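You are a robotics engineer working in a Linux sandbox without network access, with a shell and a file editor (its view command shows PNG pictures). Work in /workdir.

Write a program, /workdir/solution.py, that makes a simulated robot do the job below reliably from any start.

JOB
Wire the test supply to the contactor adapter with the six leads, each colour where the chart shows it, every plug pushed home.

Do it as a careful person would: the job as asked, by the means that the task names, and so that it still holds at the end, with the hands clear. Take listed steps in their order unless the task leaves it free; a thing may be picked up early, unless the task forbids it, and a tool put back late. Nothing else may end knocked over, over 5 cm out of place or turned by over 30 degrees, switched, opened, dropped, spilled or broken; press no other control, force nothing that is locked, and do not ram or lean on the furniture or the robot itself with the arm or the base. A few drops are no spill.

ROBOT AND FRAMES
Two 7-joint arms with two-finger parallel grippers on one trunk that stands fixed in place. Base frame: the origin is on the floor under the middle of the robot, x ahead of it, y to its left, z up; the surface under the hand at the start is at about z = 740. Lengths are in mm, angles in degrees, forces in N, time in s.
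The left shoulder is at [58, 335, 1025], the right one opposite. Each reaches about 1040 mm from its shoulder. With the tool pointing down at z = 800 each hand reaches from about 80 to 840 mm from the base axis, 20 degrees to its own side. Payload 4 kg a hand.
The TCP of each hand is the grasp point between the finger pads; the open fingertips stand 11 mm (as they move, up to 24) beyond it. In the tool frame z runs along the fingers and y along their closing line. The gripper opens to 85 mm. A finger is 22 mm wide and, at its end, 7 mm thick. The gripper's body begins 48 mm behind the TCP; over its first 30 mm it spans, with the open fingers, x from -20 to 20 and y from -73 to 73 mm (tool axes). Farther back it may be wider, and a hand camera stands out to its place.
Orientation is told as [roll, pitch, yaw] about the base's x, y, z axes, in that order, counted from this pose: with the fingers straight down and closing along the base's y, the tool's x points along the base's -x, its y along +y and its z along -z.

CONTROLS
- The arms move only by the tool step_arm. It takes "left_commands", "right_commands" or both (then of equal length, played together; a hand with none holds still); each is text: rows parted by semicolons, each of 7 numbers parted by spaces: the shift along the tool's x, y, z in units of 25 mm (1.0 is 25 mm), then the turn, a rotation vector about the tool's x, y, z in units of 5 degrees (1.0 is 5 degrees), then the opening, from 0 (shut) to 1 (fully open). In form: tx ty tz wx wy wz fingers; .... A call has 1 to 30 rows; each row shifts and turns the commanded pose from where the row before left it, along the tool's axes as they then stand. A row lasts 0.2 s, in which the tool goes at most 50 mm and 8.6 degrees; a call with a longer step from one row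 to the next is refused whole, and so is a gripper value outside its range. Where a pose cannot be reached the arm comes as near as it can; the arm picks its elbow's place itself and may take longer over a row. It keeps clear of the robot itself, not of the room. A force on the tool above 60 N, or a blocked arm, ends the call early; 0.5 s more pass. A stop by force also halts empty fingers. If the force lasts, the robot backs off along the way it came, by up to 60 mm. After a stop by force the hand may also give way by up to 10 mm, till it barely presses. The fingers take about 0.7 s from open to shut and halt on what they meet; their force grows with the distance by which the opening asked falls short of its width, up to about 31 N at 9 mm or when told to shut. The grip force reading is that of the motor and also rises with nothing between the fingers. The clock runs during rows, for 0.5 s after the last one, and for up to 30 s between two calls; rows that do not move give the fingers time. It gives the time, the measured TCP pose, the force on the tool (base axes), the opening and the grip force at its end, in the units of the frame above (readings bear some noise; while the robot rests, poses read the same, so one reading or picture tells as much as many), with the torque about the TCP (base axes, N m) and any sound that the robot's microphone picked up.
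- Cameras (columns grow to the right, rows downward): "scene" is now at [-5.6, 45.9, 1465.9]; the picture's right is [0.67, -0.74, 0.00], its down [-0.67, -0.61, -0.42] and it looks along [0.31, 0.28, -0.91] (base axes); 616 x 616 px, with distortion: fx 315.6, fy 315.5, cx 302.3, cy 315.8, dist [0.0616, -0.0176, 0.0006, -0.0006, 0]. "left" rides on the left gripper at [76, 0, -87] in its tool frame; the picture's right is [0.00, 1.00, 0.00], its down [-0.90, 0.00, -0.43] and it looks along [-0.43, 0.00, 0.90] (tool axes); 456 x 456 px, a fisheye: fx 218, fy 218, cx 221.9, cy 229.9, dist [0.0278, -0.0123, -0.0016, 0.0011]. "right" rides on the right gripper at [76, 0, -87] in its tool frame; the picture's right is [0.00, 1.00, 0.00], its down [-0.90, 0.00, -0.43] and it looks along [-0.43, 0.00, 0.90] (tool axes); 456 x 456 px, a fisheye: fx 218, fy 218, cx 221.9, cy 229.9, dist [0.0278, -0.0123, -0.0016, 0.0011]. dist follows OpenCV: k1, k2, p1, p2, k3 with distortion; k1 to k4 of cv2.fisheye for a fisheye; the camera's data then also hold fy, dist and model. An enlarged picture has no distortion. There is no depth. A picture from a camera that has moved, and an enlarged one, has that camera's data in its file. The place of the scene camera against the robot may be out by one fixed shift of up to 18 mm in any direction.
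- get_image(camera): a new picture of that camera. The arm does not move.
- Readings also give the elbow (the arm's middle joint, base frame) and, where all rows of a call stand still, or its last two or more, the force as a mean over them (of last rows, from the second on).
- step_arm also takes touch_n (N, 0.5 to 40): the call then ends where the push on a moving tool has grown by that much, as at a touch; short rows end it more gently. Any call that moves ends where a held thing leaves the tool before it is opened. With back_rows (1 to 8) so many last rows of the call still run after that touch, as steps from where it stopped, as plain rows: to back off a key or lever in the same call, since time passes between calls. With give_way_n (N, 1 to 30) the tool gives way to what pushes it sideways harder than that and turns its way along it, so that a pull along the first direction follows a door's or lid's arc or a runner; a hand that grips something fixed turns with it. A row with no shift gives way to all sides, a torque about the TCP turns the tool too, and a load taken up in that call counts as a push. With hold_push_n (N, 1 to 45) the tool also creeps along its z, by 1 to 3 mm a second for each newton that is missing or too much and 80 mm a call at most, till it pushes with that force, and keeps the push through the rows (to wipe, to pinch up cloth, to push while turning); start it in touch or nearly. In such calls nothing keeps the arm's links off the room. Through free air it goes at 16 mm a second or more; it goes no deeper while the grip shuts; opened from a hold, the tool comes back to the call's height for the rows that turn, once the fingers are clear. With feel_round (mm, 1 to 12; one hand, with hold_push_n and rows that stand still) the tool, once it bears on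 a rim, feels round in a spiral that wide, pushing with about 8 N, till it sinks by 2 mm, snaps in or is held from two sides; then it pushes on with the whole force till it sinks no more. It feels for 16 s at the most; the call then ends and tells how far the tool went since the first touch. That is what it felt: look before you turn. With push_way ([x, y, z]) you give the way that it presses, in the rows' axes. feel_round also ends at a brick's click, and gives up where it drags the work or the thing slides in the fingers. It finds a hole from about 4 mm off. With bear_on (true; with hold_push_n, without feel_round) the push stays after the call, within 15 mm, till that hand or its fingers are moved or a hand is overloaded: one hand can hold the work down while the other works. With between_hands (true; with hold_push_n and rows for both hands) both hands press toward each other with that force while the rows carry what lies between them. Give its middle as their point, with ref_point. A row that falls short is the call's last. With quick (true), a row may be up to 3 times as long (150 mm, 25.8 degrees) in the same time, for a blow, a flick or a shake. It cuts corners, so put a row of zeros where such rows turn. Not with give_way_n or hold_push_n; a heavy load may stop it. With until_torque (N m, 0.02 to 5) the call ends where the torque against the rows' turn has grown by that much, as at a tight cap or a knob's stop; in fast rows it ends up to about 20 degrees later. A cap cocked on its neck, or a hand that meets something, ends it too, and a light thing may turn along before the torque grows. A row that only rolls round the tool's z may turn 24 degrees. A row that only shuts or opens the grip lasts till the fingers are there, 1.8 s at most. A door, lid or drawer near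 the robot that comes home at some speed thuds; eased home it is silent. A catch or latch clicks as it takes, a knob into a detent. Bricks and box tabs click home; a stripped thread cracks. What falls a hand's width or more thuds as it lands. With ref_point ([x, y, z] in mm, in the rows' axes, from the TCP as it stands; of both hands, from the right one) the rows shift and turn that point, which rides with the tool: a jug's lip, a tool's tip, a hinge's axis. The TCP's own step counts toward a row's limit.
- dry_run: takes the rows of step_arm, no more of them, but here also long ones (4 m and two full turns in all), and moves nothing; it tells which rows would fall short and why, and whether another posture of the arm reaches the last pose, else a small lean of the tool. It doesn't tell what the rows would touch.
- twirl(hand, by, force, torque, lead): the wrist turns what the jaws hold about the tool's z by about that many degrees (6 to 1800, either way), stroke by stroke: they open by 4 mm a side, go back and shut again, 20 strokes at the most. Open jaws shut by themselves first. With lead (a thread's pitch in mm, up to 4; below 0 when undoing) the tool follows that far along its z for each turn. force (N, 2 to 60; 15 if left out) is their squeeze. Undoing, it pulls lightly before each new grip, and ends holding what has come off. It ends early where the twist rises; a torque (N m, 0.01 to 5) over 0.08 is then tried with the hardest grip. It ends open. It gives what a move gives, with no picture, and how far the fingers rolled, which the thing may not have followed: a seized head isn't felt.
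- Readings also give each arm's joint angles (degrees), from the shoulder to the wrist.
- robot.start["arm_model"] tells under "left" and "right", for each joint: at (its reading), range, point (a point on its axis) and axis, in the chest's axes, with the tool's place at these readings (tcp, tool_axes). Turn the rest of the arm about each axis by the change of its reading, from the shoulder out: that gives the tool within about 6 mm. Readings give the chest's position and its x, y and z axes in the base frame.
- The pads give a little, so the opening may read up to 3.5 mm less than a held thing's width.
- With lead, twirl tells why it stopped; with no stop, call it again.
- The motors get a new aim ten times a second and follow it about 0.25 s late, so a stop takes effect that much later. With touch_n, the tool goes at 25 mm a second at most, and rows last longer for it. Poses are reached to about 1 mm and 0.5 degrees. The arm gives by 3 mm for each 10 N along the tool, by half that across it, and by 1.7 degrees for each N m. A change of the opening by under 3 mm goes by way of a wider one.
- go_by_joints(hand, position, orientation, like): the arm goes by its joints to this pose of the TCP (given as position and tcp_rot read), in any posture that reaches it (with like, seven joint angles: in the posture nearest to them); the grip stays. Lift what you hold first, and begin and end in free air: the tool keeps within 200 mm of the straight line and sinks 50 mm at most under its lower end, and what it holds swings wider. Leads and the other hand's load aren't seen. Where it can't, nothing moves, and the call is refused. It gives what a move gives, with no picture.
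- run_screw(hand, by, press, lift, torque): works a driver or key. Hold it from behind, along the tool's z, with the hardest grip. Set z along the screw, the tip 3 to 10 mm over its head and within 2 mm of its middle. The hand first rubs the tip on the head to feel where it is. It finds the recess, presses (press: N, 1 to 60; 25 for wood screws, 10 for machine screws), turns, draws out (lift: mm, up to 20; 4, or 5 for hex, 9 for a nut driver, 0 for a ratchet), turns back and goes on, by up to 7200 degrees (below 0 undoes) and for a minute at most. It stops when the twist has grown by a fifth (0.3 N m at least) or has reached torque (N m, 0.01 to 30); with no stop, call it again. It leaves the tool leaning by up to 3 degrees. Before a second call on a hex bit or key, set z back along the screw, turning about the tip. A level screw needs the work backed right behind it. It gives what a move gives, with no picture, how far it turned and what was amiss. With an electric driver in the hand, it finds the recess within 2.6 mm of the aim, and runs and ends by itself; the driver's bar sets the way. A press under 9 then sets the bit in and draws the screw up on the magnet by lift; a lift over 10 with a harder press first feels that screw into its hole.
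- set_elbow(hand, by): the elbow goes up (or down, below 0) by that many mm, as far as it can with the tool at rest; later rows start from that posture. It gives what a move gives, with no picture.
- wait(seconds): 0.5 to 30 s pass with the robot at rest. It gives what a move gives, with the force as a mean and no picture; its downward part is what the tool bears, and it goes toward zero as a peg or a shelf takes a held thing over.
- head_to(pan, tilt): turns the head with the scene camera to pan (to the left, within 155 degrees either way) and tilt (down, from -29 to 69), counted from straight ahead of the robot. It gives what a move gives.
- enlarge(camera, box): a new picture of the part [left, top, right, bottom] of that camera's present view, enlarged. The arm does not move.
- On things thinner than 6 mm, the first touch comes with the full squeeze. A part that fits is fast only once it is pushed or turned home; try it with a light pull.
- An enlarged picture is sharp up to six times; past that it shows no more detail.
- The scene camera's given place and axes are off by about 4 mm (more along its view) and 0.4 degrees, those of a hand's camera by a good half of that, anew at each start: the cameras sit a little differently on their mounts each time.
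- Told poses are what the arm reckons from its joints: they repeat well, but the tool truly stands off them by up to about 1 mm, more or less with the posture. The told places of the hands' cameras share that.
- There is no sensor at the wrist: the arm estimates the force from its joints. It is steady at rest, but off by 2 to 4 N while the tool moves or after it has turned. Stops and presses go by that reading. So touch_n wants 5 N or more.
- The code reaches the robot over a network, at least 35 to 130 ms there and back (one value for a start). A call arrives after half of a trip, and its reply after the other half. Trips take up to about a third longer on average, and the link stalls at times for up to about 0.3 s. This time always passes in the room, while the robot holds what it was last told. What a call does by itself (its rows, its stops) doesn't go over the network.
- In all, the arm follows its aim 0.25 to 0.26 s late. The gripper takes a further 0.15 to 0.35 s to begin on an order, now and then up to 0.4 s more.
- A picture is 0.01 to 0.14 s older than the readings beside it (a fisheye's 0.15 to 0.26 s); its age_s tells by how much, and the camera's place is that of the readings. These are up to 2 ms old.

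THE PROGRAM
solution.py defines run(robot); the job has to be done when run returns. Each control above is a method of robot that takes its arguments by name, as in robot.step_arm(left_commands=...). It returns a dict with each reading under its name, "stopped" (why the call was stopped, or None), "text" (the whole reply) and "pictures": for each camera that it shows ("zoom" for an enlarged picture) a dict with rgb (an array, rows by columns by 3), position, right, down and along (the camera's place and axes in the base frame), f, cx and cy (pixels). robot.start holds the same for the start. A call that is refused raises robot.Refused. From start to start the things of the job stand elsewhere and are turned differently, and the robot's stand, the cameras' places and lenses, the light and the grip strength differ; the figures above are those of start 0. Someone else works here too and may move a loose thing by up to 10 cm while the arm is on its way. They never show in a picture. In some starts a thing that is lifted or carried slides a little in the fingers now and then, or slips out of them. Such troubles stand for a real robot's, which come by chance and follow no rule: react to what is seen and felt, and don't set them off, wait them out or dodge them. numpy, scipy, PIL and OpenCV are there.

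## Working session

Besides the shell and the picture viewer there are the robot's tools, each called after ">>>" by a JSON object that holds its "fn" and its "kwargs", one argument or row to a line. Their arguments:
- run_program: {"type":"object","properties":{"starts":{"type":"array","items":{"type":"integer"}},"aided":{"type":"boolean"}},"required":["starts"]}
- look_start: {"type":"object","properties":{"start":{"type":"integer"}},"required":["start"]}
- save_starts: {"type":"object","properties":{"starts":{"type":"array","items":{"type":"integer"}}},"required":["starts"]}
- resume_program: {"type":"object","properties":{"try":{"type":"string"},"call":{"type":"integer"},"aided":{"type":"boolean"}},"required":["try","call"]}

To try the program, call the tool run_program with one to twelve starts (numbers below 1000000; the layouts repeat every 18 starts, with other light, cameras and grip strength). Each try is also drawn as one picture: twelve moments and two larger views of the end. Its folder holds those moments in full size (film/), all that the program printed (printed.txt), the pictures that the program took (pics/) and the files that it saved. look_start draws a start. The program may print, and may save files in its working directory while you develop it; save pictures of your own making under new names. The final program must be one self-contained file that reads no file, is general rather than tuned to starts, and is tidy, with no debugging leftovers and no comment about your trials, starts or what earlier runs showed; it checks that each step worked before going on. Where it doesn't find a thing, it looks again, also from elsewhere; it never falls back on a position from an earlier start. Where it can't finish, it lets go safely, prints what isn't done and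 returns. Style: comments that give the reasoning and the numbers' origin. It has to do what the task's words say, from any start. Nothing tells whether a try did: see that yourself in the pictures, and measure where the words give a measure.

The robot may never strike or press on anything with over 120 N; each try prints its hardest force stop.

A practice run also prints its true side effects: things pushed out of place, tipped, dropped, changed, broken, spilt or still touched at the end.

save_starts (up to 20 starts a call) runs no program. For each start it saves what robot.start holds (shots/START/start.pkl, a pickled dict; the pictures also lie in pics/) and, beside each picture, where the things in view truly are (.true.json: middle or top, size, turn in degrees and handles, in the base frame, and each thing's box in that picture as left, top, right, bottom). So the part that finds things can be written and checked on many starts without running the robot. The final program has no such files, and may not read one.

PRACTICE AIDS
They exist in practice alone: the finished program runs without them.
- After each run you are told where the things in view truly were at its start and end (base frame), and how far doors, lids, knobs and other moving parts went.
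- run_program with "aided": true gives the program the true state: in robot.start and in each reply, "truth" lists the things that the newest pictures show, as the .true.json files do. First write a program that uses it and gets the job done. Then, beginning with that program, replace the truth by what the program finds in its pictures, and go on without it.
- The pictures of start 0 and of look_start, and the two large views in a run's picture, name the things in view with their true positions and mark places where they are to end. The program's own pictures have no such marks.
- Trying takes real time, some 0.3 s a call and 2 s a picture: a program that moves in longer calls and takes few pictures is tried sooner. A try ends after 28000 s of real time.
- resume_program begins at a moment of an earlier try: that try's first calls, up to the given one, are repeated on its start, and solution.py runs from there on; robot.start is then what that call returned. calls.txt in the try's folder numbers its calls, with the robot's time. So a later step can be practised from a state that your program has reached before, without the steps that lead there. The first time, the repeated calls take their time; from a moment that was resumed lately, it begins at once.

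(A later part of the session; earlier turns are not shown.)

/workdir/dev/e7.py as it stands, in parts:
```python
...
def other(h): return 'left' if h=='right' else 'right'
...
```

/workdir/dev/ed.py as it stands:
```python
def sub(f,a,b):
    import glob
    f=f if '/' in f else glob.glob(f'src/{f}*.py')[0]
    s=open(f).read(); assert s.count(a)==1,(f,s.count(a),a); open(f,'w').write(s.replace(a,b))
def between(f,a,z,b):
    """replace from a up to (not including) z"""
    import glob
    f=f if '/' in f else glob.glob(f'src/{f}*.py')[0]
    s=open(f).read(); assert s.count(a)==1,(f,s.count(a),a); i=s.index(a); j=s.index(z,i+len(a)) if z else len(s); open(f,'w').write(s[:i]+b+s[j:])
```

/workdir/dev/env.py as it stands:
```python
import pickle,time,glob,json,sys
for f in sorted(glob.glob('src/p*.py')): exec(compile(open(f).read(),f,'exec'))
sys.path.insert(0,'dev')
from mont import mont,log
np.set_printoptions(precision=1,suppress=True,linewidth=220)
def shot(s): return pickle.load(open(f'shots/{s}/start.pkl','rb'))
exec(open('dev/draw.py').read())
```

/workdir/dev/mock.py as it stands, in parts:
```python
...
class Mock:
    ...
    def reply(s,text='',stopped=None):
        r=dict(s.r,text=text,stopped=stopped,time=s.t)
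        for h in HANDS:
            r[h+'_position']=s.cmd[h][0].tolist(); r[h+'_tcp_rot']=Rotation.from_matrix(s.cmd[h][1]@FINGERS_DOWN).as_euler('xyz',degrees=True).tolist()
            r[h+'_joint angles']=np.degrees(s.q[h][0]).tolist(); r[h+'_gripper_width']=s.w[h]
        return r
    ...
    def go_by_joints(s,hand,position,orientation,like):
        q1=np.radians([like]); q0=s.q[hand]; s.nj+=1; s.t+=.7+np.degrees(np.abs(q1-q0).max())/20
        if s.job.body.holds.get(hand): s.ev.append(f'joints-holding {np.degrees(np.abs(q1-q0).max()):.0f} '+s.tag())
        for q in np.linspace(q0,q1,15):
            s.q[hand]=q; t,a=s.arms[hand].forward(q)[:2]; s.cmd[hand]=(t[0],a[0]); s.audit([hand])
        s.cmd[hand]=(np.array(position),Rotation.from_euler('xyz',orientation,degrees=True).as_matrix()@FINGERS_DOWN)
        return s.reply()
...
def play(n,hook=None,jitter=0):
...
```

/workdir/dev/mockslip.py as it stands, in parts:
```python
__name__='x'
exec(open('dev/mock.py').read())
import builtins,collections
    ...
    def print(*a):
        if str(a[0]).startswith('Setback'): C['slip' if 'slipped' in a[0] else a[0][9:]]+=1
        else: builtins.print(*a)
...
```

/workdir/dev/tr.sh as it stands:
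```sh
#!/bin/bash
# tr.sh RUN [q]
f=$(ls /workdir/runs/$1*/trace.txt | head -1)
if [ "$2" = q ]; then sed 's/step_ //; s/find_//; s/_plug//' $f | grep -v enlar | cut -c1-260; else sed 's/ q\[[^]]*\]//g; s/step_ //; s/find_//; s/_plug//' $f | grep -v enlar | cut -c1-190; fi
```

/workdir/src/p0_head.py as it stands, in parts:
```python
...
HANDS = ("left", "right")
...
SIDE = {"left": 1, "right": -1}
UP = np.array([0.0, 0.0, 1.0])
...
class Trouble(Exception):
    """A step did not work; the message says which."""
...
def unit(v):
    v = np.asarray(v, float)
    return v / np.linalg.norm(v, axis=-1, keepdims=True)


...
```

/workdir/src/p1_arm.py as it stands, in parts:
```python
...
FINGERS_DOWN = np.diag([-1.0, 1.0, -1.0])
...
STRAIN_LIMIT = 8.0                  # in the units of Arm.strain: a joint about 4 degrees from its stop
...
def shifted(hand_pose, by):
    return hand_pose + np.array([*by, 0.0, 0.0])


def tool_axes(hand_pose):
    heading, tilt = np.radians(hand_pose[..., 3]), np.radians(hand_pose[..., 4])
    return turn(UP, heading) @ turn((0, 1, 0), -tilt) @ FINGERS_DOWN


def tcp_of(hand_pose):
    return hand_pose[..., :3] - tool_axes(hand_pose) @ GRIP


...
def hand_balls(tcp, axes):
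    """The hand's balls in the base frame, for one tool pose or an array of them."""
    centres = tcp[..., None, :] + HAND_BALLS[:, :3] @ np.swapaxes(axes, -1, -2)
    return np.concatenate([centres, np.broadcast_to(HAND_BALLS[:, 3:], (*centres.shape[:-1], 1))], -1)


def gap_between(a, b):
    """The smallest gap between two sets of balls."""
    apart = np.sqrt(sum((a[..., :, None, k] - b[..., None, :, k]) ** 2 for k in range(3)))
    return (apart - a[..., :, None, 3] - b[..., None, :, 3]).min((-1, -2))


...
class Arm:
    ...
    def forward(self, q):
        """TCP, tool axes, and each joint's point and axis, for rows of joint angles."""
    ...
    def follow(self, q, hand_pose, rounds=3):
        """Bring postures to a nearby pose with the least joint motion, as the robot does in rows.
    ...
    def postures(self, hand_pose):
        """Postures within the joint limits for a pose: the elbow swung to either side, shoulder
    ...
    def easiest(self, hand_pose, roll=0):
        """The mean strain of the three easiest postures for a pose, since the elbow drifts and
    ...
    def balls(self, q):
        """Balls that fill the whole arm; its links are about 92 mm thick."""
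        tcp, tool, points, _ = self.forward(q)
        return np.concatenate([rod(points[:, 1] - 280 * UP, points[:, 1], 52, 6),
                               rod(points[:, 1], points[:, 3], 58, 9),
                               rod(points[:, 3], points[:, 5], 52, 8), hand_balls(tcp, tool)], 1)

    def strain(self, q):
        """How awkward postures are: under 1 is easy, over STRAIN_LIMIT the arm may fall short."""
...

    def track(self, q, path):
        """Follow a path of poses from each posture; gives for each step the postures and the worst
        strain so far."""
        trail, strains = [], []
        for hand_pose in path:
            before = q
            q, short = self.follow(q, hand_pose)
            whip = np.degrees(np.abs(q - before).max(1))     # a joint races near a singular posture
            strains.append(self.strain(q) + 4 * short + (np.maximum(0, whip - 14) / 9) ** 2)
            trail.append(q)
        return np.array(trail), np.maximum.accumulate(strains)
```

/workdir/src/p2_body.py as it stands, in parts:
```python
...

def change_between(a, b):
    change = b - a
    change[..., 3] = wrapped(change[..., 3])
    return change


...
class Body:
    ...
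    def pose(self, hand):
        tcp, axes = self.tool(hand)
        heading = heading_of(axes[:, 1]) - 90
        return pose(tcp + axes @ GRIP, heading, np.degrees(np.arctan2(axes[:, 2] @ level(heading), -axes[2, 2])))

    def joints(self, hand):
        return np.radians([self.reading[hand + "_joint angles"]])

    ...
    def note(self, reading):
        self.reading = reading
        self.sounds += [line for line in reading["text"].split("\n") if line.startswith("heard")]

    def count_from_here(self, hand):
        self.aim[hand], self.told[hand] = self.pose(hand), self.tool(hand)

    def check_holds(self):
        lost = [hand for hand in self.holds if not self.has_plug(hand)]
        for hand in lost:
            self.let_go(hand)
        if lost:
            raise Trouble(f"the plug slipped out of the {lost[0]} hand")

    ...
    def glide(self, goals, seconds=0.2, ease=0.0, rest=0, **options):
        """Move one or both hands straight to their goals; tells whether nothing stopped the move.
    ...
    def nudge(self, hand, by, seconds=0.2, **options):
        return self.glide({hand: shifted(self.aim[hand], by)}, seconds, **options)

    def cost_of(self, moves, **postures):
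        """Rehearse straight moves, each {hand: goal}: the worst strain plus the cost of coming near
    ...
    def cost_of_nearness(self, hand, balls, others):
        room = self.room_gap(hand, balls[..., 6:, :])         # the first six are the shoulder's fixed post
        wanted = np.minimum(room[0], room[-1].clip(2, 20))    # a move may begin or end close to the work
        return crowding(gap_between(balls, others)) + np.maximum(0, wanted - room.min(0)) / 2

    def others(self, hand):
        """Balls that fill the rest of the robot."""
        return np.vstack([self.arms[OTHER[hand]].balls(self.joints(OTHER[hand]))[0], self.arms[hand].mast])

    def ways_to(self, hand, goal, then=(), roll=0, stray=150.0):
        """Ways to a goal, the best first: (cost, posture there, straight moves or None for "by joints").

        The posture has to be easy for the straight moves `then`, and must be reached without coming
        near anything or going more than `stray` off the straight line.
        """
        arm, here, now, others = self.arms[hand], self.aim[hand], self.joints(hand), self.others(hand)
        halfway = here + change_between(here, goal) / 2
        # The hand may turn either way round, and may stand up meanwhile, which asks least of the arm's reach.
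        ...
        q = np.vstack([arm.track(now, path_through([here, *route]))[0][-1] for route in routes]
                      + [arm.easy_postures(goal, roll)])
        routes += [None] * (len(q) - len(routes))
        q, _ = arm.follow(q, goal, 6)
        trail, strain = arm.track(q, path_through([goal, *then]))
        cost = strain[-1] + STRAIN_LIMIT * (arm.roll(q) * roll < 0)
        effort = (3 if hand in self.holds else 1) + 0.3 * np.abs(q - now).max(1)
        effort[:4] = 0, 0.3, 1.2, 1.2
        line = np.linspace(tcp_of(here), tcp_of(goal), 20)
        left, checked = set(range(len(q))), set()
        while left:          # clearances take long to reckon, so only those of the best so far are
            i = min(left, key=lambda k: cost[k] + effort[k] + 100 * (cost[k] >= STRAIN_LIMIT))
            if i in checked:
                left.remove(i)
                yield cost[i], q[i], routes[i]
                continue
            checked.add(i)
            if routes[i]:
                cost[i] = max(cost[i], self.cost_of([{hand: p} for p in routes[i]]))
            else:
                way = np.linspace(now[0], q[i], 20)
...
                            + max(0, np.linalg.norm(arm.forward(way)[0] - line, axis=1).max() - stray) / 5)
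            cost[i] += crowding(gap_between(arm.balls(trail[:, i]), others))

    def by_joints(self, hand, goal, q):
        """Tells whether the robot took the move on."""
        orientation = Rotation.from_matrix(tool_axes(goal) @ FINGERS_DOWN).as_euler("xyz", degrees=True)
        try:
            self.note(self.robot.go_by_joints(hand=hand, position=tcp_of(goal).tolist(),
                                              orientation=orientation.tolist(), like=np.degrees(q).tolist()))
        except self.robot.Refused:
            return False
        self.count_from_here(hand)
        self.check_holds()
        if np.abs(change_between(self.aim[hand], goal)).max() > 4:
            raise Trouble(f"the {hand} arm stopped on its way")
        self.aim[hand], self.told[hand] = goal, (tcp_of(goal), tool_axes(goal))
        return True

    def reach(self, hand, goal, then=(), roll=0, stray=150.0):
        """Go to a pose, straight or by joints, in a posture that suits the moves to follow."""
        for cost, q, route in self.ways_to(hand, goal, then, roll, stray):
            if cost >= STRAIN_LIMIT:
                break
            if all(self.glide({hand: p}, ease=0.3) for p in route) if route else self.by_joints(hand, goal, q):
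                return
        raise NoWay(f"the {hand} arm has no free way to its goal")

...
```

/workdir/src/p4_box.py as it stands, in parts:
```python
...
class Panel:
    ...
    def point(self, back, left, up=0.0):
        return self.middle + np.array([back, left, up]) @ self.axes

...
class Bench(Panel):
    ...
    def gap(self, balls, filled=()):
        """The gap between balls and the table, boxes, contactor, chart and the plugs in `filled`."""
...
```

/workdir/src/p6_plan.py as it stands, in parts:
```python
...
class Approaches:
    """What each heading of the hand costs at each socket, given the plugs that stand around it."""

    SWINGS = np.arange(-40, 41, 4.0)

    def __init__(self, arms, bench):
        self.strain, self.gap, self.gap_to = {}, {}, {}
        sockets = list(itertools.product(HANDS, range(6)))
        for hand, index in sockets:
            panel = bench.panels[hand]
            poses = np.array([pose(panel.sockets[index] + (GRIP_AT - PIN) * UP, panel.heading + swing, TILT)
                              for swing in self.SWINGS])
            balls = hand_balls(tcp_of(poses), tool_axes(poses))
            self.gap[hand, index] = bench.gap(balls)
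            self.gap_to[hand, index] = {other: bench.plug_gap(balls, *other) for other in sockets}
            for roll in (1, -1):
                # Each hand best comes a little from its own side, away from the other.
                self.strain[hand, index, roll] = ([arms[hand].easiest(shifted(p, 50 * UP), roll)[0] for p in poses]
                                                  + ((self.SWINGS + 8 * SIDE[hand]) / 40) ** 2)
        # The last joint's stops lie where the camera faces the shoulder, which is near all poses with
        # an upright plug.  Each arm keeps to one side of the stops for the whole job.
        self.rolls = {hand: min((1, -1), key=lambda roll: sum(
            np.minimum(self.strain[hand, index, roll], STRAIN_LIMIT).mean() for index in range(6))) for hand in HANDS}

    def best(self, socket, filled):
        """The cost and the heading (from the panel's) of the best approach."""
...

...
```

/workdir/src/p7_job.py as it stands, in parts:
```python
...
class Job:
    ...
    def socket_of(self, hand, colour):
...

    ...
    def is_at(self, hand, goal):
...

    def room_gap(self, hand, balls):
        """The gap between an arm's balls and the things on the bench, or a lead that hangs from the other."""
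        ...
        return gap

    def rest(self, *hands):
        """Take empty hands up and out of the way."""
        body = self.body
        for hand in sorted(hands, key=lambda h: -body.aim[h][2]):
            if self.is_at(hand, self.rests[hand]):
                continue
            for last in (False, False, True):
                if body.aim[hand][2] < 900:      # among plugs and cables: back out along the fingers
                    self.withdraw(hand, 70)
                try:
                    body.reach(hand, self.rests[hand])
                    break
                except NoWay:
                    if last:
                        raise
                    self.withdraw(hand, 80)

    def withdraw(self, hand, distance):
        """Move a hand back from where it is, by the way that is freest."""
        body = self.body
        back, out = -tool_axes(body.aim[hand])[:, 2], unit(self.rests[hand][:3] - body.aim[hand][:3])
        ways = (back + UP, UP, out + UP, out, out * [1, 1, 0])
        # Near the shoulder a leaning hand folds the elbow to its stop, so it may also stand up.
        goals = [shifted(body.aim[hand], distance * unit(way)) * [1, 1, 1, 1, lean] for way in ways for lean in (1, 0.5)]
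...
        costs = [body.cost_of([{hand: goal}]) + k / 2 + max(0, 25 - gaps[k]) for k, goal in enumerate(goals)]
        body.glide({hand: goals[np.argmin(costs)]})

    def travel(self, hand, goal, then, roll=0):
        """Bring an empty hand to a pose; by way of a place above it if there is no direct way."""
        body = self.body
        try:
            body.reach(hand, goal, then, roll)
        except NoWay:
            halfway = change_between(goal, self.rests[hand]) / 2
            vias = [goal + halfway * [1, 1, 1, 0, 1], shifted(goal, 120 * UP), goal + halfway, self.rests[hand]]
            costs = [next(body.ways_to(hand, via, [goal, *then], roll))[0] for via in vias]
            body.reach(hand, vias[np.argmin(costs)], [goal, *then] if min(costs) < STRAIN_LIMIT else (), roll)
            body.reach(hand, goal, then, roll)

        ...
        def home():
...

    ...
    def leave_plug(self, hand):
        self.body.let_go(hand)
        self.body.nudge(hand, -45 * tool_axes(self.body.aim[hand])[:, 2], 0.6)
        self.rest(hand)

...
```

```bash
cd /workdir && dev/tr.sh 024 q | sed 's/ F\[[^]]*\]//g' | sed -n '126,148p' | grep '^#'; dev/tr.sh 024 q | sed 's/ F\[[^]]*\]//g' | sed -n '68,75p' | grep '^#'; echo; dev/tr.sh 023 | grep -E "!!|>>>|REFU|rise" | grep -v snap | cut -c1-50 | tr '\n' ' ' | sed 's/  */ /g'
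```

```text
#117 [354|182.4] nudge<press | r [548.8,217.8,833.4] [-35,-4] w12.5 q[56,60,-11,58,52,56,88]
#118 [357|183.9] nudge<press | r [548.2,217.9,824.0] [-36,-4] w12.5 q[57,61,-11,58,52,56,86] !! heard: snap
#119 [359|184.8] nudge<press | r [548.3,217.8,824.1] [-35,-4] w12.5 q[56,61,-11,59,52,56,87]
#120 [361|186.1] set_fingers<let_go | r [549.5,217.5,823.6] [-35,-4] w23.0 q[56,61,-11,59,52,56,87]
#121 [363|187.4] nudge<leave | r [523.6,219.2,860.8] [-35,-4] w23.0 q[58,57,-12,61,51,58,86]
#122 [365|189.2] withdraw<rest | r [503.2,221.1,927.0] [-35,-4] w23.0 q[59,52,-13,59,49,65,90]
#123 [372|195.9] reach<rest | r [419.7,-330.9,1183.7] [0,-179] w23.0 q[12,6,15,75,-2,99,3]
#124 [376|198.0] go_by by_joints<swing_elbow | l [504.2,378.6,962.7] [-15,1] w12.5 q[43,24,70,110,-37,52,-138]
#125 [378|199.3] go_by by_joints<swing_elbow | l [504.0,378.8,962.4] [-15,1] w12.5 q[48,33,84,111,-48,59,-128]
#126 [384|201.7] connect<next_step | l [532.1,328.5,869.7] [-40,1] w12.5 q[49,42,70,139,-122,44,-68]
#128 [389|203.2] line_up<hole | l [528.8,327.2,838.2] [-45,2] w12.5 q[44,51,64,145,-140,59,-56]
#130 [392|204.3] line_up<hole | l [527.9,327.6,838.5] [-45,2] w12.5 q[44,50,63,145,-141,58,-54]
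#131 [394|205.3] nudge<press | l [530.1,327.4,830.4] [-46,2] w12.5 q[38,48,53,145,-149,56,-46]
#132 [396|206.1] nudge<press | l [530.1,327.4,830.4] [-46,2] w12.5 q[38,47,52,145,-149,55,-45]
#133 [400|207.7] nudge<press | l [529.4,327.5,820.5] [-46,2] w12.5 q[32,47,43,146,-156,56,-37] !! heard: snap
#134 [402|208.4] nudge<press | l [529.8,327.5,820.7] [-46,2] w12.5 q[32,46,43,145,-156,54,-37]
#135 [404|209.6] set_fingers<let_go | l [528.3,327.3,820.6] [-45,1] w23.0 q[32,46,43,145,-156,54,-37]
#136 [406|211.1] nudge<leave | l [522.6,327.2,828.2] [-45,2] w23.0 q[10,37,12,145,-176,47,-10] !! left hand out of reach, approached as far as the arm can: row 1 (row 1: joint 4, 5 at its end (1 is at the shoulder); short by 6.0 mm and 0.0 de
#64 [201|103.0] nudge<press | l [533.5,372.1,830.5] [-40,-15] w13.4 q[10,38,39,136,-120,49,-35]
#65 [203|103.7] nudge<press | l [533.6,372.0,830.5] [-40,-15] w13.4 q[10,38,39,136,-120,49,-35]
#66 [206|105.3] nudge<press | l [533.3,371.9,821.1] [-40,-15] w13.4 q[10,40,39,136,-122,51,-33] !! heard: snap
#67 [208|106.0] nudge<press | l [533.5,371.8,821.1] [-40,-15] w13.4 q[10,40,39,136,-122,51,-33]
#68 [209|107.2] set_fingers<let_go | l [534.1,372.2,821.3] [-40,-15] w22.7 q[10,40,39,136,-122,51,-33]
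#69 [210|108.3] nudge<leave | l [505.6,379.8,855.5] [-40,-15] w22.7 q[8,32,41,139,-115,48,-35]
#70 [211|109.4] withdraw<rest | l [483.0,384.8,921.7] [-40,-15] w22.7 q[9,16,41,138,-96,36,-51]
#71 [216|114.2] reach<rest | l [288.1,699.3,1182.3] [0,-122] w22.7 q[-34,19,40,62,-13,103,12]

#197 [673|316.7] hole<plug_in | l [749.3,-168.2,82 REFUSED go_by_joints ['by_joints', 'reach'] {'h plug_rise grey -0.4885315256394382 plug_rise grey -0.23792932792356092 plug_rise red -1.1950191330075701 plug_rise blue -0.6620803730323191 plug_rise brown 0.35723407509121435 plug_rise green -0.515387379612959 plug_rise black 0.079557893324369 plug_rise green 0.7631592422935297 plug_rise brown 1.755373224464718 plug_rise red -0.3371008189199085 plug_rise blue 0.09431694045139383 plug_rise black 0.8337501956961325 
```

```bash
cd /workdir && python3 - <<'E'
exec(open('dev/ed.py').read())
between('p7','    def rest(','    def travel(','''    def rest(self, *hands):
        """Take empty hands up and out of the way."""
        body = self.body
        for hand in sorted(hands, key=lambda h: -body.aim[h][2]):
            if body.aim[hand][2] < 900:      # among plugs and cables
                self.withdraw(hand, 70)
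            for tries in itertools.count():
                if self.is_at(hand, self.rests[hand]):
                    break
                try:
                    body.reach(hand, self.rests[hand], stray=150 + 25 * tries)
                except NoWay:
                    if tries == 5:
                        raise
                    if tries < 2 or body.aim[hand][2] > 1100:
                        self.withdraw(hand, 80)
                    else:                    # higher up the arm has room to unfold, however awkward the way there
                        body.glide({hand: shifted(body.aim[hand], 100 * UP) * [1, 1, 1, 1, 0]})

    def withdraw(self, hand, distance, ways=None):
        """Move a hand back from where it is, by the first of some ways unless another is freer."""
        body = self.body
        back, out = -tool_axes(body.aim[hand])[:, 2], unit(self.rests[hand][:3] + UP - body.aim[hand][:3])
        ways = ways or (back + UP, UP, out + UP, out, out * [1, 1, 0.01])
        # Near the shoulder a leaning hand folds the elbow to its stop, so it may also stand up.
        goals = [shifted(body.aim[hand], distance * unit(way)) * [1, 1, 1, 1, lean]
                 for way in ways for lean in (1, 1 - distance / 160)]
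        gaps = [body.room_gap(hand, hand_balls(tcp_of(goal), tool_axes(goal))) for goal in goals]
        costs = [body.cost_of([{hand: goal}]) + k / 2 + max(0, min(25, max(gaps) - 10) - gaps[k])
                 for k, goal in enumerate(goals)]
        body.glide({hand: goals[np.argmin(costs)]}, 0.6)

''')
sub('p7','''        self.body.nudge(hand, -45 * tool_axes(self.body.aim[hand])[:, 2], 0.6)
''','''        self.withdraw(hand, 45, [-tool_axes(self.body.aim[hand])[:, 2]])
''')
sub('p6','SWINGS = np.arange(-40, 41, 4.0)','SWINGS = np.arange(-68, 69, 4.0)')
sub('p6','''                # Each hand best comes a little from its own side, away from the other.
                self.strain[hand, index, roll] = ([arms[hand].easiest(shifted(p, 50 * UP), roll)[0] for p in poses]
                                                  + ((self.SWINGS + 8 * SIDE[hand]) / 40) ** 2)
''','''                # A hand may have to lean 6 degrees more, and best comes a little from its own side.
                strains = [arms[hand].easiest(p + [0, 0, 30, 0, 6], roll)[0] for p in poses]
                self.strain[hand, index, roll] = strains + ((self.SWINGS + 12 * SIDE[hand]) / 40) ** 2
''')
E
cat > dev/a17.py <<'E'
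__name__='x'
exec(open('dev/mock.py').read())
import collections
for n in eval(sys.argv[1]):
    j,m=play(n); b=j.body; rng=np.random.default_rng(n); fails=0; m.worst={}
    order=j.approaches.order(j.wiring); S=[j.socket_of(h,c) for c in order for h in HANDS]
    print([(c[:3],*[tuple(np.round(j.approaches.best(j.socket_of(h,c),S[:2*k]),1).tolist()) for h in HANDS]) for k,c in enumerate(order)])
    j.filled=set(); home=dict(m.q); cnt=0
    while cnt<int(sys.argv[2]):
        h=rng.choice(HANDS); arm=m.arms[h]
        p=pose(j.bench.point(rng.uniform(-250,0),rng.uniform(-150,150),rng.uniform(40,200)),j.bench.heading+rng.uniform(-70,70),rng.uniform(0,45))
        q=rng.uniform(arm.low,arm.high)[None]*0.8; q,short=arm.follow(q,p,40)
        if short[0]>1 or j.bench.gap(arm.balls(q)[0,6:])<15 or gap_between(arm.balls(q)[0],b.others(h))<15 or arm.forward(q)[2][0,3,2]<1150: continue
        cnt+=1
        def put(q):
            m.q[h]=q; t,a=arm.forward(q)[:2]; m.cmd[h]=(t[0],a[0]); b.note(m.reply()); b.count_from_here(h)
        put(q)
        try: j.rest(h)
        except Trouble as e: fails+=1; print('  fail',h,p,np.degrees(q[0]).round(),'->',b.aim[h],np.degrees(m.q[h][0]).round())
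        put(home[h])
    print(n,'fails',fails,{k:v[0] for k,v in m.worst.items()})
E
export OMP_NUM_THREADS=1; (python3 dev/a17.py "[3,14,1]" 40 > tmp/m1.txt 2>&1 & python3 dev/a17.py "[0,16,17]" 40 > tmp/m2.txt 2>&1; wait); cat tmp/m1.txt tmp/m2.txt | cut -c1-300
```

```text
3 28s cpu, sim 503, joints 9, pics 85 blac grey brow red gree blue [-110. -100.] [(-70, -70), (10, 10)] [-1, 1]
     {'arms': (23.1, 'catch<take_anew<next_step<wire:brown'), 'room': (3.2, 'withdraw<leave_plug<plug_in<connect<next_step<wire:black')}
[('bla', (0.1, -20.0), (0.8, -24.0)), ('gre', (2.1, 20.0), (0.2, -4.0)), ('bro', (0.0, -12.0), (0.2, -4.0)), ('red', (0.5, -40.0), (0.2, -4.0)), ('gre', (0.3, -32.0), (0.0, 12.0)), ('blu', (0.2, -28.0), (0.6, 0.0))]
  fail left [463.9 384.6 862.5 -17.8  16.5] [-148.  -36. -109.  122.  116.  -54.   95.] -> [ 375.7  527.9 1224.7  -17.8    0. ] [-170.  -23.  -97.   57.  154. -117.   77.]
  fail left [476.2 410.6 957.9  21.9  20.6] [ -52.   14.  -53.  116. -151.  -39.  -41.] -> [ 346.6  612.5 1159.1   21.9    0. ] [ -81.   20.  -57.   68. -163. -101.    7.]
  fail right [534.1 190.  977.5 -27.4  15.6] [  55.   68.   21.    2.  175. -107.  -76.] -> [ 473.4  -86.8 1166.3  -27.4    0. ] [  36.   25.   12.   50.  175. -105.  -54.]
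  fail left [422.5 450.2 841.1 -40.2   7.7] [-32.  24. -10. 118. 175. -34.  67.] -> [ 315.   653.5 1145.1  -40.2    0. ] [-36.  14.  22.  71. 175. -97.  97.]
  fail right [327.1 213.8 872.3 -34.6  13.2] [  51.   60.  -52.   58. -126.  -88. -130.] -> [ 374.6  -64.4 1179.3  -34.6    0. ] [   1.   28.  -76.   61. -151. -109. -100.]
  fail left [479.4 358.8 933.4  66.1  20.1] [ -34.   70. -109.  107. -102. -117. -141.] -> [ 398.5  477.1 1183.1   66.1    0. ] [ -69.   38. -106.   68. -138. -117.  -85.]
  fail right [291.  300.7 825.8  55.6   6.6] [ 77.  55.  15.  58. 168. -62.  -8.] -> [ 333.5   92.8 1197.1   55.6    0. ] [  63.   32.   17.   33.  170. -116.    3.]
  fail left [416.9 183.8 969.7 -10.4   5.8] [-109.  -62.  -63.  106.  120. -102.   55.] -> [ 367.6  361.9 1237.   -10.4    5.8] [-113.  -18.  -69.   69.  157. -112.   45.]
  fail right [477.5 266.9 929.4   3.3  29. ] [-132.  -59.  132.   51.   69.   79.   96.] -> [ 435.2  184.6 1262.6    3.3    0. ] [-129.  -46.  175.    2.    4.  117.  131.]
  fail right [378.8 203.  913.9  26.2  32.9] [  38.   47.  -57.   92. -101.  -64.  -96.] -> [ 396.1  -20.5 1180.7   26.2    0. ] [  16.   30.  -58.   51. -153. -110.  -35.]
  fail right [304.4 173.  919.1  -8.9  41.9] [  53.   69.  -81.   82.  -84. -117. -136.] -> [ 298.8   30.2 1169.2   -8.9    0. ] [  33.   21.  -40.   60. -166. -103.  -77.]
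  fail right [432.4 219.  843.5  25.8  41.2] [  79.   44.   16.   97. -117.  -18. -101.] -> [ 414.3  -15.5 1177.4   25.8    0. ] [  36.   25.  -11.   48. -175. -107.  -19.]
  fail left [515.9 341.  974.5  33.1   1.3] [ 137.  -34.  115.   91. -147.  -74.  -60.] -> [ 353.6  599.4 1142.    33.1    0. ] [  85.  -26.   97.   75. -154. -100.  -15.]
  fail right [531.3 207.9 936.4  46.5  24.6] [-108.  -53. -122.   66.  125.  -61.   30.] -> [ 480.9   25.6 1186.    46.5    0. ] [-142.  -38. -175.   23.  175. -117.   10.]
  fail left [525.5 174.1 974.9  -3.2   3.9] [-124.  -39. -110.   84.  142.  -78.   19.] -> [ 389.1  479.3 1125.5   -3.2    3.9] [-147.  -14. -100.   84.  163.  -91.   49.]
  fail right [410.1 192.1 923.5 -21.5   9.7] [  39.   63.  -71.   53. -114.  -96. -109.] -> [ 414.3  -32.3 1187.6  -21.5    0. ] [  26.   25.  -29.   48. -168. -109.  -70.]
3 fails 16 {'arms': 39.3, '-strain': -212.5, 'mast': 23.2, 'room': 50.4}
14 25s cpu, sim 500, joints 16, pics 85 blac grey brow gree blue red [-110.   -0.] [(-20, -35), (10, 25)] [1, 1]
     {'arms': (16.6, 'travel<catch_free_plug<next_step<wire:grey'), 'room': (3.2, 'withdraw<leave_plug<plug_in<connect<next_step<wire:black')}
[('bla', (0.0, -12.0), (0.8, -24.0)), ('gre', (0.2, 4.0), (0.2, -4.0)), ('bro', (0.0, -12.0), (0.2, -4.0)), ('gre', (0.0, -12.0), (0.0, 12.0)), ('blu', (0.2, -4.0), (0.0, 8.0)), ('red', (0.2, 4.0), (0.6, 0.0))]
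  fail left [524.7  45.  828.2 -28.6  23.2] [ -6.  52. -64. 109. -97. -48. -71.] -> [ 451.8  246.  1174.4  -28.6    0. ] [ -31.   33.  -89.   64. -145. -111.  -16.]
  fail left [291.  -62.8 925.  -35.7  18.3] [ -93.  -19. -148.  111.  175.  -36.  -19.] -> [ 333.8  165.1 1162.9  -35.7    0. ] [ -85.   -7. -103.   80.  173.  -98.   17.]
  fail right [ 404.1 -100.   895.8   12.3   29.8] [-112.  -15. -148.  132. -148.  -10.  -57.] -> [ 381.2 -343.7 1167.3   12.3    0. ] [ -59.    6.  -62.   79. -175.  -98.   10.]
  fail left [367.6 -65.1 938.5 -29.2   0.7] [  47.   30.   -8.   84. -175.  -66.  -27.] -> [ 375.5  174.4 1146.8  -29.2    0. ] [  -7.    8.  -40.   79. -175.  -95.   -2.]
  fail right [371.2  36.7 934.4 -63.2  14.8] [-159.  -70.   79.   82.   74.  117.   11.] -> [ 367.3 -104.7 1186.1  -63.2    0. ] [-175.  -11.  143.   68.    7.  103.   77.]
  fail right [472.6 -52.1 845.8   7.9   9.1] [ 46.  32.  14. 102. 175. -39. -23.] -> [ 419.6 -275.8 1148.2    7.9    0. ] [ 45.   7.  43.  79. 175. -96.   6.]
  fail left [309.2 103.7 982.4 -35.5  28.8] [ 14. -12. -27. 133. 175. -29.  -2.] -> [ 362.5  337.5 1177.8  -35.5    0. ] [-103.   -5.  -91.   79.  175. -101.   46.]
  fail left [ 511.3 -101.9  884.3  -13.5   10.5] [-105.  -64. -100.   70.  117.  -80.    6.] -> [ 454.2  105.6 1188.4  -13.5    0. ] [-147.  -22. -167.   51.  175. -108.  -10.]
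  fail left [472.6  40.  836.4 -68.6  43.3] [-31.  68. -76. 125. -72. -29. -42.] -> [ 412.8  276.1 1155.4  -68.6    0. ] [ -43.   37. -105.   76. -142. -110.   18.]
  fail right [522.  -93.  859.5  14.8  40.7] [  59.   30.   31.  131. -175.   16.  -27.] -> [ 433.9 -280.  1174.5   14.8    0. ] [ 134.  -18.  105.   72. -162. -103.   -9.]
  fail left [342.1  56.5 857.8  36.7   0.1] [  38.   25.   -8.  111. -175.  -44.  -86.] -> [ 367.6  285.1 1160.2   36.7    0. ] [ -64.    6.  -79.   82. -174.  -97.  -51.]
  fail left [500.2 -79.1 873.  -24.6  41.7] [-175.  -72.   93.  115.  -64.  -85. -100.] -> [ 412.   114.8 1182.3  -24.7    0. ] [-175.  -16.  145.   63. -170. -104.  -12.]
  fail left [428.4 -90.9 890.4  19.   10.1] [-116.  -40. -158.   79.  175.  -60.  -64.] -> [ 401.9  222.6 1155.4   19.     0. ] [-129.   -9. -134.   76.  173.  -97.  -26.]
14 fails 13 {'arms': 75.2, '-strain': -207.5, 'mast': 22.9, 'room': 32.9}
1 18s cpu, sim 494, joints 7, pics 84 blac grey brow red gree blue [-110.  -50.] [(-20, -20), (40, 40)] [-1, 1]
     {'room': (3.2, 'withdraw<leave_plug<plug_in<connect<next_step<wire:black')}
[('bla', (0.0, -12.0), (0.8, -24.0)), ('gre', (0.3, 4.0), (0.2, -4.0)), ('bro', (0.0, -12.0), (0.2, -4.0)), ('red', (0.0, -16.0), (0.2, -4.0)), ('gre', (0.0, -12.0), (0.0, 12.0)), ('blu', (0.0, -12.0), (0.6, 0.0))]
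  fail left [676.5 139.9 899.3 -78.9  35. ] [ -21.   55.  -47.   71. -175.  -52.   70.] -> [ 461.2  362.9 1101.4  -78.9    0. ] [ -37.   17.  -45.   79. -168.  -89.   72.]
  fail left [655.4  81.7 836.2   3.8   6.5] [ 28.  51.   9.  64. 175. -60. -24.] -> [ 486.7  305.2 1139.1    3.8    0. ] [ 16.  16.  18.  69. 175. -96.  -2.]
  fail right [590.   11.1 869.4 -52.9  23.7] [  27.   61.  -47.   56. -118.  -89. -121.] -> [ 450.1 -290.1 1138.3  -52.9    0. ] [ -41.   27.  -80.   73. -153. -100.  -85.]
  fail left [613.5 225.7 930.8 -17.3  40.7] [ 59.  49.  87. 120.  81. -61.  90.] -> [ 454.6  362.2 1175.1  -17.3    0. ] [  39.   18.   66.   68.  164. -104.   39.]
  fail left [737.2  52.2 855.4  -1.5  37.6] [ 64.  69.  77.  84.  99. -44.  24.] -> [ 550.6  258.4 1172.    -1.5    0. ] [  13.   28.   10.   44.  175. -108.   -4.]
  fail right [596.    7.3 859.6  16.8  29.5] [-106.  -60. -105.   95.  101.  -50.   39.] -> [ 526.5 -136.7 1183.5   16.8    0. ] [-157.  -31. -171.   37.  175. -113.   -0.]
  fail left [642.5 117.9 946.8  21.3  27.7] [-119.  -47. -118.   81.  150.  -51.  -24.] -> [ 503.3  277.4 1181.7   21.3    0. ] [-168.  -20. -166.   54.  175. -106.  -21.]
  fail left [555.6  95.8 919.1 -35.   16.5] [  -3.   33.  -40.   94. -152.  -45.  -12.] -> [ 447.9  310.3 1120.4  -35.     0. ] [ -34.   16.  -51.   78. -168.  -92.   20.]
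  fail right [549.1  -5.9 949.7 -37.8   9.1] [  28.   42.  -22.   65. -156.  -76.  -88.] -> [ 465.5 -222.1 1181.3  -37.8    0. ] [  -2.   18.  -26.   60. -172. -104.  -59.]
  fail left [681.1 161.2 867.5 -31.1  33.2] [  7.  37.  -4.  98. 146. -17.  52.] -> [ 514.3  319.5 1169.6  -31.1    0. ] [  10.   21.   16.   56.  174. -104.   34.]
  fail left [647.4 137.8 960.3 -66.9  33.3] [ -2.  35.  -9.  82. 149. -51.  80.] -> [ 490.4  319.2 1164.4  -66.9    0. ] [  12.   17.   17.   63.  175. -101.   70.]
  fail left [698.5 120.6 960.8 -27.4  19.7] [ 17.  39.   1.  68. 175. -54.  13.] -> [ 486.2  338.1 1149.6  -27.4    0. ] [ 11.  16.  18.  67. 175. -98.  33.]
  fail right [550.4  -3.3 956.7 -19.5  17.2] [-114.  -43. -128.   73.  158.  -65.  -38.] -> [ 460.4 -235.5 1181.5  -19.5    0. ] [-153.  -16. -154.   62.  173. -104.  -23.]
  fail left [475.9  57.  951.3 -53.3  44. ] [ 70.  24.  68. 129.  87. -50. 116.] -> [ 458.    81.  1345.5  -53.3   44. ] [ 74.  -5.  52.  68. 162. -77.  30.]
1 fails 14 {'arms': 101.6, '-strain': -211.8, 'mast': 20.7, 'room': 65.5}
0 31s cpu, sim 516, joints 11, pics 85 blac brow grey red gree blue [-110. -100.] [(-70, -70), (40, 40)] [-1, 1]
     {'room': (3.2, 'withdraw<leave_plug<plug_in<connect<next_step<wire:black'), '-span': (-313.6, 'carry<take_anew<next_step<wire:black')}
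[('bla', (0.0, -12.0), (2.2, -20.0)), ('bro', (0.0, -12.0), (0.0, 12.0)), ('gre', (1.6, 24.0), (0.6, 0.0)), ('red', (0.2, -28.0), (0.2, -4.0)), ('gre', (0.1, -24.0), (0.0, 12.0)), ('blu', (0.0, -16.0), (0.6, 0.0))]
  fail right [499.9 351.4 894.7  14.3  38.3] [-106.  -64. -154.   40. -172.  -54.  -57.] -> [ 446.1  209.9 1264.7   14.3    0. ] [ 175.  126.  175.  145.  -53.  117. -175.]
  fail left [522.9 493.1 961.1  18.9  24.5] [ -28.   14.  -10.  111. -175.  -31.   -4.] -> [ 343.8  652.6 1166.9   18.9    0. ] [ -76.   22.  -47.   61. -164. -103.   16.]
  fail left [493.7 435.3 831.3  52.4  25. ] [ 30.  32.  40. 124. 175. -14. -45.] -> [ 353.6  617.8 1134.5   52.4    0. ] [-28.  14.  22.  73. 175. -95.  -3.]
  fail left [499.8 472.7 869.9 -46.6  30.8] [  94.  -73.   86.  110. -120.  -59.   25.] -> [ 364.3  619.3 1239.2  -46.6    0. ] [ 112.  -22.  137.   46. -163. -117.   81.]
  fail right [472.2 221.3 913.2 -42.    4.1] [ 64.  66.  56.  23. 134. -99. -86.] -> [ 446.1  -53.8 1131.3  -42.     0. ] [  68.   31.   66.   61.  152. -104.  -55.]
  fail left [507.1 356.  883.6   7.   14.2] [ 46.  35.  71. 116. 128. -48.  46.] -> [ 384.5  550.6 1185.6    7.     0. ] [  14.   22.   82.   66.  156. -109.   52.]
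  fail right [400.  421.2 832.9  46.8  33.5] [  58.   67.  -38.   51. -114.  -49.  -56.] -> [ 407.1  154.3 1153.    46.8    0. ] [  54.   53.   -5.    2. -175. -117.   -8.]
  fail left [355.  268.5 842.9  28.8   2.4] [-115.  -64.  -76.  129.  117.  -82.   37.] -> [ 326.9  444.8 1205.9   28.8    0. ] [-131.  -20.  -70.   75.  159. -111.   26.]
  fail left [373.  283.3 868.6 -51.8  33.8] [ 14.  19.  50. 145. 106. -51. 149.] -> [ 319.2  535.7 1136.7  -51.8    0. ] [-155.  -12.  -98.   83.  168.  -95.  108.]
  fail left [539.2 483.4 833.7  24.5  10.7] [-59.  71. -90. 102. -98. -82. -69.] -> [ 365.8  634.4 1136.9   24.5    0. ] [ -82.   48. -106.   66. -127. -117.  -24.]
  fail right [338.  355.8 881.6  49.9   8.9] [ 82.  71.  75.  29. 113. -91.  -4.] -> [ 366.4   97.  1176.7   49.9    0. ] [  57.   35.    8.   31.  175. -114.   -2.]
  fail right [362.9 303.3 831.2  51.7  20.6] [  51.   55.  -34.   70. -133.  -48.  -44.] -> [ 388.3   21.8 1145.4   51.7    0. ] [  24.   31.  -50.   53. -156. -104.  -12.]
  fail right [294.4 306.6 903.3  13.8  26.9] [  56.   71.  -82.   61.  -84.  -98. -100.] -> [ 335.6   98.1 1164.3   13.8    0. ] [  36.   42.  -75.   40. -133. -117.  -66.]
  fail left [398.3 254.5 934.5  24.4  30.8] [  -3.    6.  -43.  133. -127.  -41. -105.] -> [ 343.9  479.1 1171.5   24.4    0. ] [  66.   -7.   85.   81. -173.  -99.   -4.]
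  fail left [461.1 341.6 898.9  -3.3  28.7] [ -24.   10.  -22.  135. -175.   -7.    2.] -> [ 327.9  621.5 1101.2   -3.3    0. ] [ -89.   20.  -60.   80. -163.  -90.   34.]
  fail left [540.4 436.2 933.1 -24.   18.6] [ 110.  -61.   82.  105. -116.  -72.  -14.] -> [ 410.3  565.9 1181.6  -24.     0. ] [ 103.  -33.   93.   61. -144. -112.   29.]
  fail left [465.4 358.5 905.9 -22.   10.4] [ 117.  -54.   84.  116. -119.  -71.  -31.] -> [ 418.   434.6 1229.6  -22.     0. ] [ 124.  -15.  125.   59. -167. -112.   29.]
  fail left [481.5 211.9 935.7 -45.8   2.6] [   4.   22.  -15.   98. -175.  -58.   26.] -> [ 394.   435.4 1136.6  -45.8    0. ] [ -53.    8.  -41.   81. -175.  -93.   58.]
  fail right [393.  339.7 839.6  -3.   23.6] [  70.   71.  -17.   27. -140.  -81.  -84.] -> [ 403.6   75.9 1163.7   -3.     0. ] [  47.   35.   -8.   33. -175. -112.  -55.]
0 fails 19 {'arms': 42.7, '-strain': -444.5, 'mast': 14.1, 'room': -314.6}
16 22s cpu, sim 530, joints 16, pics 85 blac grey brow gree blue red [-110.   -0.] [(-20, -35), (20, 20)] [1, 1]
     {'room': (3.2, 'withdraw<leave_plug<plug_in<connect<next_step<wire:black'), '-span': (-318.7, 'carry<take_anew<next_step<wire:grey')}
[('bla', (0.0, -12.0), (0.8, -24.0)), ('gre', (0.2, 4.0), (0.2, -4.0)), ('bro', (0.1, -8.0), (0.2, -4.0)), ('gre', (0.0, -12.0), (0.0, 12.0)), ('blu', (0.0, -12.0), (0.0, 8.0)), ('red', (0.2, 4.0), (0.6, 0.0))]
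  fail left [ 348.9 -138.4  928.2  -51.2   24.9] [-164.  -38.  114.  106.   63.   47.  121.] -> [ 344.3   47.6 1180.5  -51.2    0. ] [-175.  -18.  124.   66.   15.  104.  175.]
  fail left [474.2  62.7 841.  -46.9   4.2] [   3.   44.  -48.   97. -140.  -53.  -19.] -> [ 419.9  286.2 1143.6  -46.9    0. ] [ -45.   18.  -73.   77. -163.  -97.   22.]
  fail right [428.1  98.9 981.1  68.3   1.1] [  79.   70.  112.   66.  100. -117.   61.] -> [ 405.9 -141.1 1154.1   68.3    1.1] [  80.   21.   81.   74.  158. -101.   64.]
  fail left [507.   76.4 959.6 -42.7  32.4] [ -22.   26.  -61.  114. -140.  -24.  -19.] -> [ 428.8  303.2 1164.5  -42.7    0. ] [ -46.   23.  -81.   72. -157. -103.   15.]
  fail right [443.1  63.6 952.7  -4.1  38.4] [-157.  -45.  112.  101.   82.   83.   61.] -> [ 366.    12.3 1315.5   -4.1   38.4] [-152.  -22.  101.   55.   68.  116.  103.]
  fail left [521.8 102.3 932.3  53.6  25.4] [   6.   69.  -95.   83.  -95. -117. -140.] -> [ 451.4  226.  1181.    53.6    0. ] [ -16.   19.  -50.   62. -165. -105.  -82.]
  fail right [392.9  77.9 965.7  16.1  18.8] [  73.   23.   20.   94. -175.  -49.  -42.] -> [ 384.1 -230.5 1133.7   16.1    0. ] [ -26.    7.  -49.   83. -175.  -92.   -6.]
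  fail left [448.3  95.5 931.2 -37.4  31.2] [-105.  -20. -115.  126.  114.  -31.   75.] -> [ 397.1  346.1 1109.2  -37.4    0. ] [ 65.   5.  76.  91. 175. -88.  48.]
  fail right [486.2  46.4 874.2 -33.6   6.5] [ 54.  42.  16.  76. 175. -62. -73.] -> [ 424.5 -236.5 1150.3  -33.6    0. ] [ 42.   9.  35.  76. 175. -96. -42.]
  fail left [427.3 -77.  857.3 -48.9  10.2] [  12.   56.  -70.   91. -118.  -65.  -45.] -> [ 409.1  141.9 1195.2  -48.9    0. ] [ -13.   33.  -92.   60. -143. -115.  -12.]
  fail left [515.2 -46.1 975.1  29.5  15.2] [ 79.  55.  80.  66. 137. -84. -44.] -> [ 433.5  252.7 1138.    29.5    0. ] [  68.   23.   88.   78.  157. -100.  -14.]
16 fails 11 {'arms': 67.5, '-strain': -111.4, 'mast': 26.2, 'room': 51.8}
17 18s cpu, sim 518, joints 7, pics 83 blac grey red brow gree blue [-110.  -50.] [(-10, -10), (40, 40)] [-1, 1]
     {'room': (3.2, 'withdraw<leave_plug<plug_in<connect<next_step<wire:black')}
[('bla', (0.0, -12.0), (0.8, -24.0)), ('gre', (0.5, 4.0), (0.2, -4.0)), ('red', (0.1, -16.0), (0.2, -4.0)), ('bro', (0.0, -12.0), (0.2, -4.0)), ('gre', (0.0, -16.0), (0.0, 12.0)), ('blu', (0.0, -16.0), (0.6, 0.0))]
  fail right [ 495.  -176.4  937.9  -14.5   16.9] [ 80.  41.  87. 108. 135. -57.   6.] -> [ 382.7 -459.7 1106.6  -14.5    0. ] [ 48.  15.  90.  90. 165. -90.  28.]
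  fail right [546.6 -86.7 858.4 -71.2   1.3] [ 32.  41.   9.  80. 175. -59. -94.] -> [ 459.7 -291.  1191.8  -71.2    0. ] [  23.   14.   25.   62.  174. -105.  -71.]
  fail left [706.  -24.  868.7 -17.9  14.3] [-142.  -59. -149.   46.  153.  -66.    2.] -> [ 545.   171.8 1172.1  -17.9    0. ] [-161.  -31. -171.   39.  175. -111.    5.]
  fail right [596.2  -3.1 876.   15.1  29.9] [ 79.  65.  88.  99.  96. -60.  39.] -> [ 475.8 -271.9 1149.2   15.1    0. ] [  54.   36.   98.   69.  142. -111.   44.]
  fail right [606.7  39.4 935.5  16.   32.4] [  4.  55. -73.  87. -94. -67. -76.] -> [ 514.  -173.7 1182.4   16.     0. ] [  12.   26.  -14.   45. -173. -109.   -7.]
  fail right [ 565.1 -136.8  921.3 -107.9   34.6] [-132.  -70. -105.   39.  146. -111. -111.] -> [ 501.1 -257.4 1175.9 -107.9    0. ] [-166.  -20. -166.   55.  175. -105. -110.]
  fail right [579.8 -73.2 978.2 -14.5  12.8] [  -2.   56.  -84.   72. -111.  -93.  -84.] -> [ 445.9 -355.5 1133.4  -14.5    0. ] [ -48.   46. -110.   75. -132. -115.  -60.]
  fail left [ 442.4 -133.1  965.5  -71.9   12.3] [-105.  -46. -117.   71.  130.  -78.   56.] -> [ 427.3  160.4 1145.   -71.9   12.3] [-111.  -17. -104.   79.  152.  -94.   75.]
  fail right [ 710.2 -157.6  867.2    2.9    0.9] [ 26.  61.  37.  43. 148. -83.   1.] -> [ 527.  -377.9 1168.8    2.9    0. ] [  17.   26.   45.   53.  161. -107.   22.]
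  fail left [ 674.8  -57.5  890.2 -101.6   23.3] [ 25.  64.  14.  30. 144. -84.  85.] -> [ 516.4  183.4 1169.2 -101.6    0. ] [  29.   25.   24.   50.  170. -107.   91.]
  fail left [504.4 -72.1 910.5  -0.9   0.4] [ 62.  50.  45.  63. 147. -79. -21.] -> [ 457.7  150.5 1159.1   -0.9    0. ] [  56.   22.   54.   63.  162. -103.   -8.]
  fail right [ 743.5 -103.7  843.8   14.9   29.3] [   4.   51.  -28.   78. -133.  -32.  -39.] -> [ 562.7 -327.  1147.8   14.9    0. ] [ -19.   34.  -48.   47. -154. -107.   -1.]
  fail right [637.6 -88.8 969.2 -46.2  42. ] [-109.  -71.  -86.   67.  138.  -73.  -50.] -> [ 523.4 -201.2 1286.8  -46.2   42. ] [-105.  -42.  -71.   52.  156.  -96.  -35.]
  fail right [ 675.5 -220.9  834.1  -31.9   42.9] [  56.   53.   47.  100. -175.  -15.  -67.] -> [ 500.3 -400.1 1146.6  -31.9    0. ] [ -18.   20.  -15.   62. -175.  -99.  -27.]
  fail left [576.1 -43.1 960.7 -36.7  35.5] [  32.   27.   -5.   97. -175.  -20.   -3.] -> [ 483.5  178.2 1164.7  -36.7    0. ] [   3.   22.  -30.   57. -169. -103.    8.]
17 fails 15 {'arms': 123.3, '-strain': -216.5, 'mast': 32.0, 'room': 38.4}
```

```bash
cd /workdir && python3 - <<'E'
exec(open('dev/ed.py').read())
between('p7','    def rest(','    def withdraw(','''    def rest(self, *hands):
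        """Take empty hands up and out of the way."""
        body = self.body
        for hand in sorted(hands, key=lambda h: -body.aim[h][2]):
            if body.aim[hand][2] < 900:      # among plugs and cables
                self.withdraw(hand, 70)
            for tries in itertools.count():
                if self.is_at(hand, self.rests[hand]):
                    break
                try:
                    body.reach(hand, self.rests[hand], stray=np.inf if tries else STRAY)
                except NoWay:
                    if tries == 4:
                        raise
                    self.withdraw(hand, 80, [UP] if tries > 1 and body.aim[hand][2] < 1100 else None)

''')
sub('p2','''def change_between(a, b):''','''STRAY = 150.0        # how far off the straight line a move by joints may go; the robot refuses over 200


def change_between(a, b):''')
s=open('src/p2_body.py').read().replace('stray=150.0','stray=STRAY'); open('src/p2_body.py','w').write(s)
sub('p2','''        line = np.linspace(tcp_of(here), tcp_of(goal), 20)
''','')
sub('p2','''                way = np.linspace(now[0], q[i], 20)
                cost[i] += (self.cost_of_nearness(hand, arm.balls(way), others)
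                            + max(0, np.linalg.norm(arm.forward(way)[0] - line, axis=1).max() - stray) / 5)
''','''                cost[i] += (self.cost_of_nearness(hand, arm.balls(np.linspace(now[0], q[i], 24)), others)
                            + max(0, arm.stray(now[0], q[i]) - stray) / 5)
''')
sub('p1','''    def track(self, q, path):''','''    def stray(self, start, end):
        """How far the tool leaves the straight line when the joints go evenly between two postures."""
        way = self.forward(np.linspace(start, end, 20))[0]
        return np.linalg.norm(way - np.linspace(way[0], way[-1], 20), axis=1).max()

    def track(self, q, path):''')
between('p2','    def by_joints(','    def reach(','''    def by_joints(self, hand, goal, q):
        """Tells whether the robot took the move on.  A wide arc is cut into four."""
        arm, now = self.arms[hand], self.joints(hand)[0]
        way = np.linspace(now, q, 5 if arm.stray(now, q) > STRAY else 2)[1:]
        places, axes = arm.forward(way)[:2]
        places[-1], axes[-1] = tcp_of(goal), tool_axes(goal)
        for place, tool, posture in zip(places, axes, way):
            orientation = Rotation.from_matrix(tool @ FINGERS_DOWN).as_euler("xyz", degrees=True)
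            try:
                self.note(self.robot.go_by_joints(hand=hand, position=place.tolist(), orientation=orientation.tolist(),
                                                  like=np.degrees(posture).tolist()))
            except self.robot.Refused:
                return False
            self.count_from_here(hand)
            self.check_holds()
            if np.linalg.norm(self.tool(hand)[0] - place) > 5 or np.abs(self.tool(hand)[1] - tool).max() > 0.07:
                raise Trouble(f"the {hand} arm stopped on its way")
        self.aim[hand], self.told[hand] = goal, (places[-1], axes[-1])
        return True

''')
sub('p2','''        for cost, q, route in self.ways_to(hand, goal, then, roll, stray):
            if cost >= STRAIN_LIMIT:
''','''        start = self.reading
        for cost, q, route in self.ways_to(hand, goal, then, roll, stray):
            if cost >= STRAIN_LIMIT or self.reading is not start:        # half a move makes the other ways stale
''')
E
export OMP_NUM_THREADS=1; (python3 dev/a17.py "[3,14]" 40 > tmp/m1.txt 2>&1 & python3 dev/a17.py "[0,17]" 40 > tmp/m2.txt 2>&1; wait); cat tmp/m1.txt tmp/m2.txt | grep -E "fail|Error" | cut -c1-200 | tail -14
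```

```text
  fail right [477.5 266.9 929.4   3.3  29. ] [-132.  -59.  132.   51.   69.   79.   96.] -> [ 435.9  208.3 1221.2    3.3   29. ] [-115.  -50.  136.    2.   71.  111.  131.]
3 fails 1 {'arms': 39.3, '-strain': -154.6, 'mast': 15.8, 'room': 18.9}
  fail right [371.2  36.7 934.4 -63.2  14.8] [-159.  -70.   79.   82.   74.  117.   11.] -> [ 364.6  -24.9 1172.8  -63.2    7.4] [-162.  -25.  125.   59.   27.  110.   55.]
  fail left [500.2 -79.1 873.  -24.6  41.7] [-175.  -72.   93.  115.  -64.  -85. -100.] -> [ 400.2  -32.6 1242.7  -24.7   41.7] [-174.  -44.   53.   85.  -94. -115.  -74.]
14 fails 2 {'arms': 75.2, '-strain': -182.9, 'mast': 19.7, 'room': 3.9}
  fail right [499.9 351.4 894.7  14.3  38.3] [-106.  -64. -154.   40. -172.  -54.  -57.] -> [ 447.1  231.8 1234.6   14.3   38.3] [-107.  -40. -155.   25. -171.  -89.  -41.]
0 fails 1 {'arms': 42.7, '-strain': -136.7, 'mast': 14.1, 'room': 27.0}
17 fails 0 {'arms': 131.8, '-strain': -179.1, 'mast': 24.0, 'room': 29.0}
```

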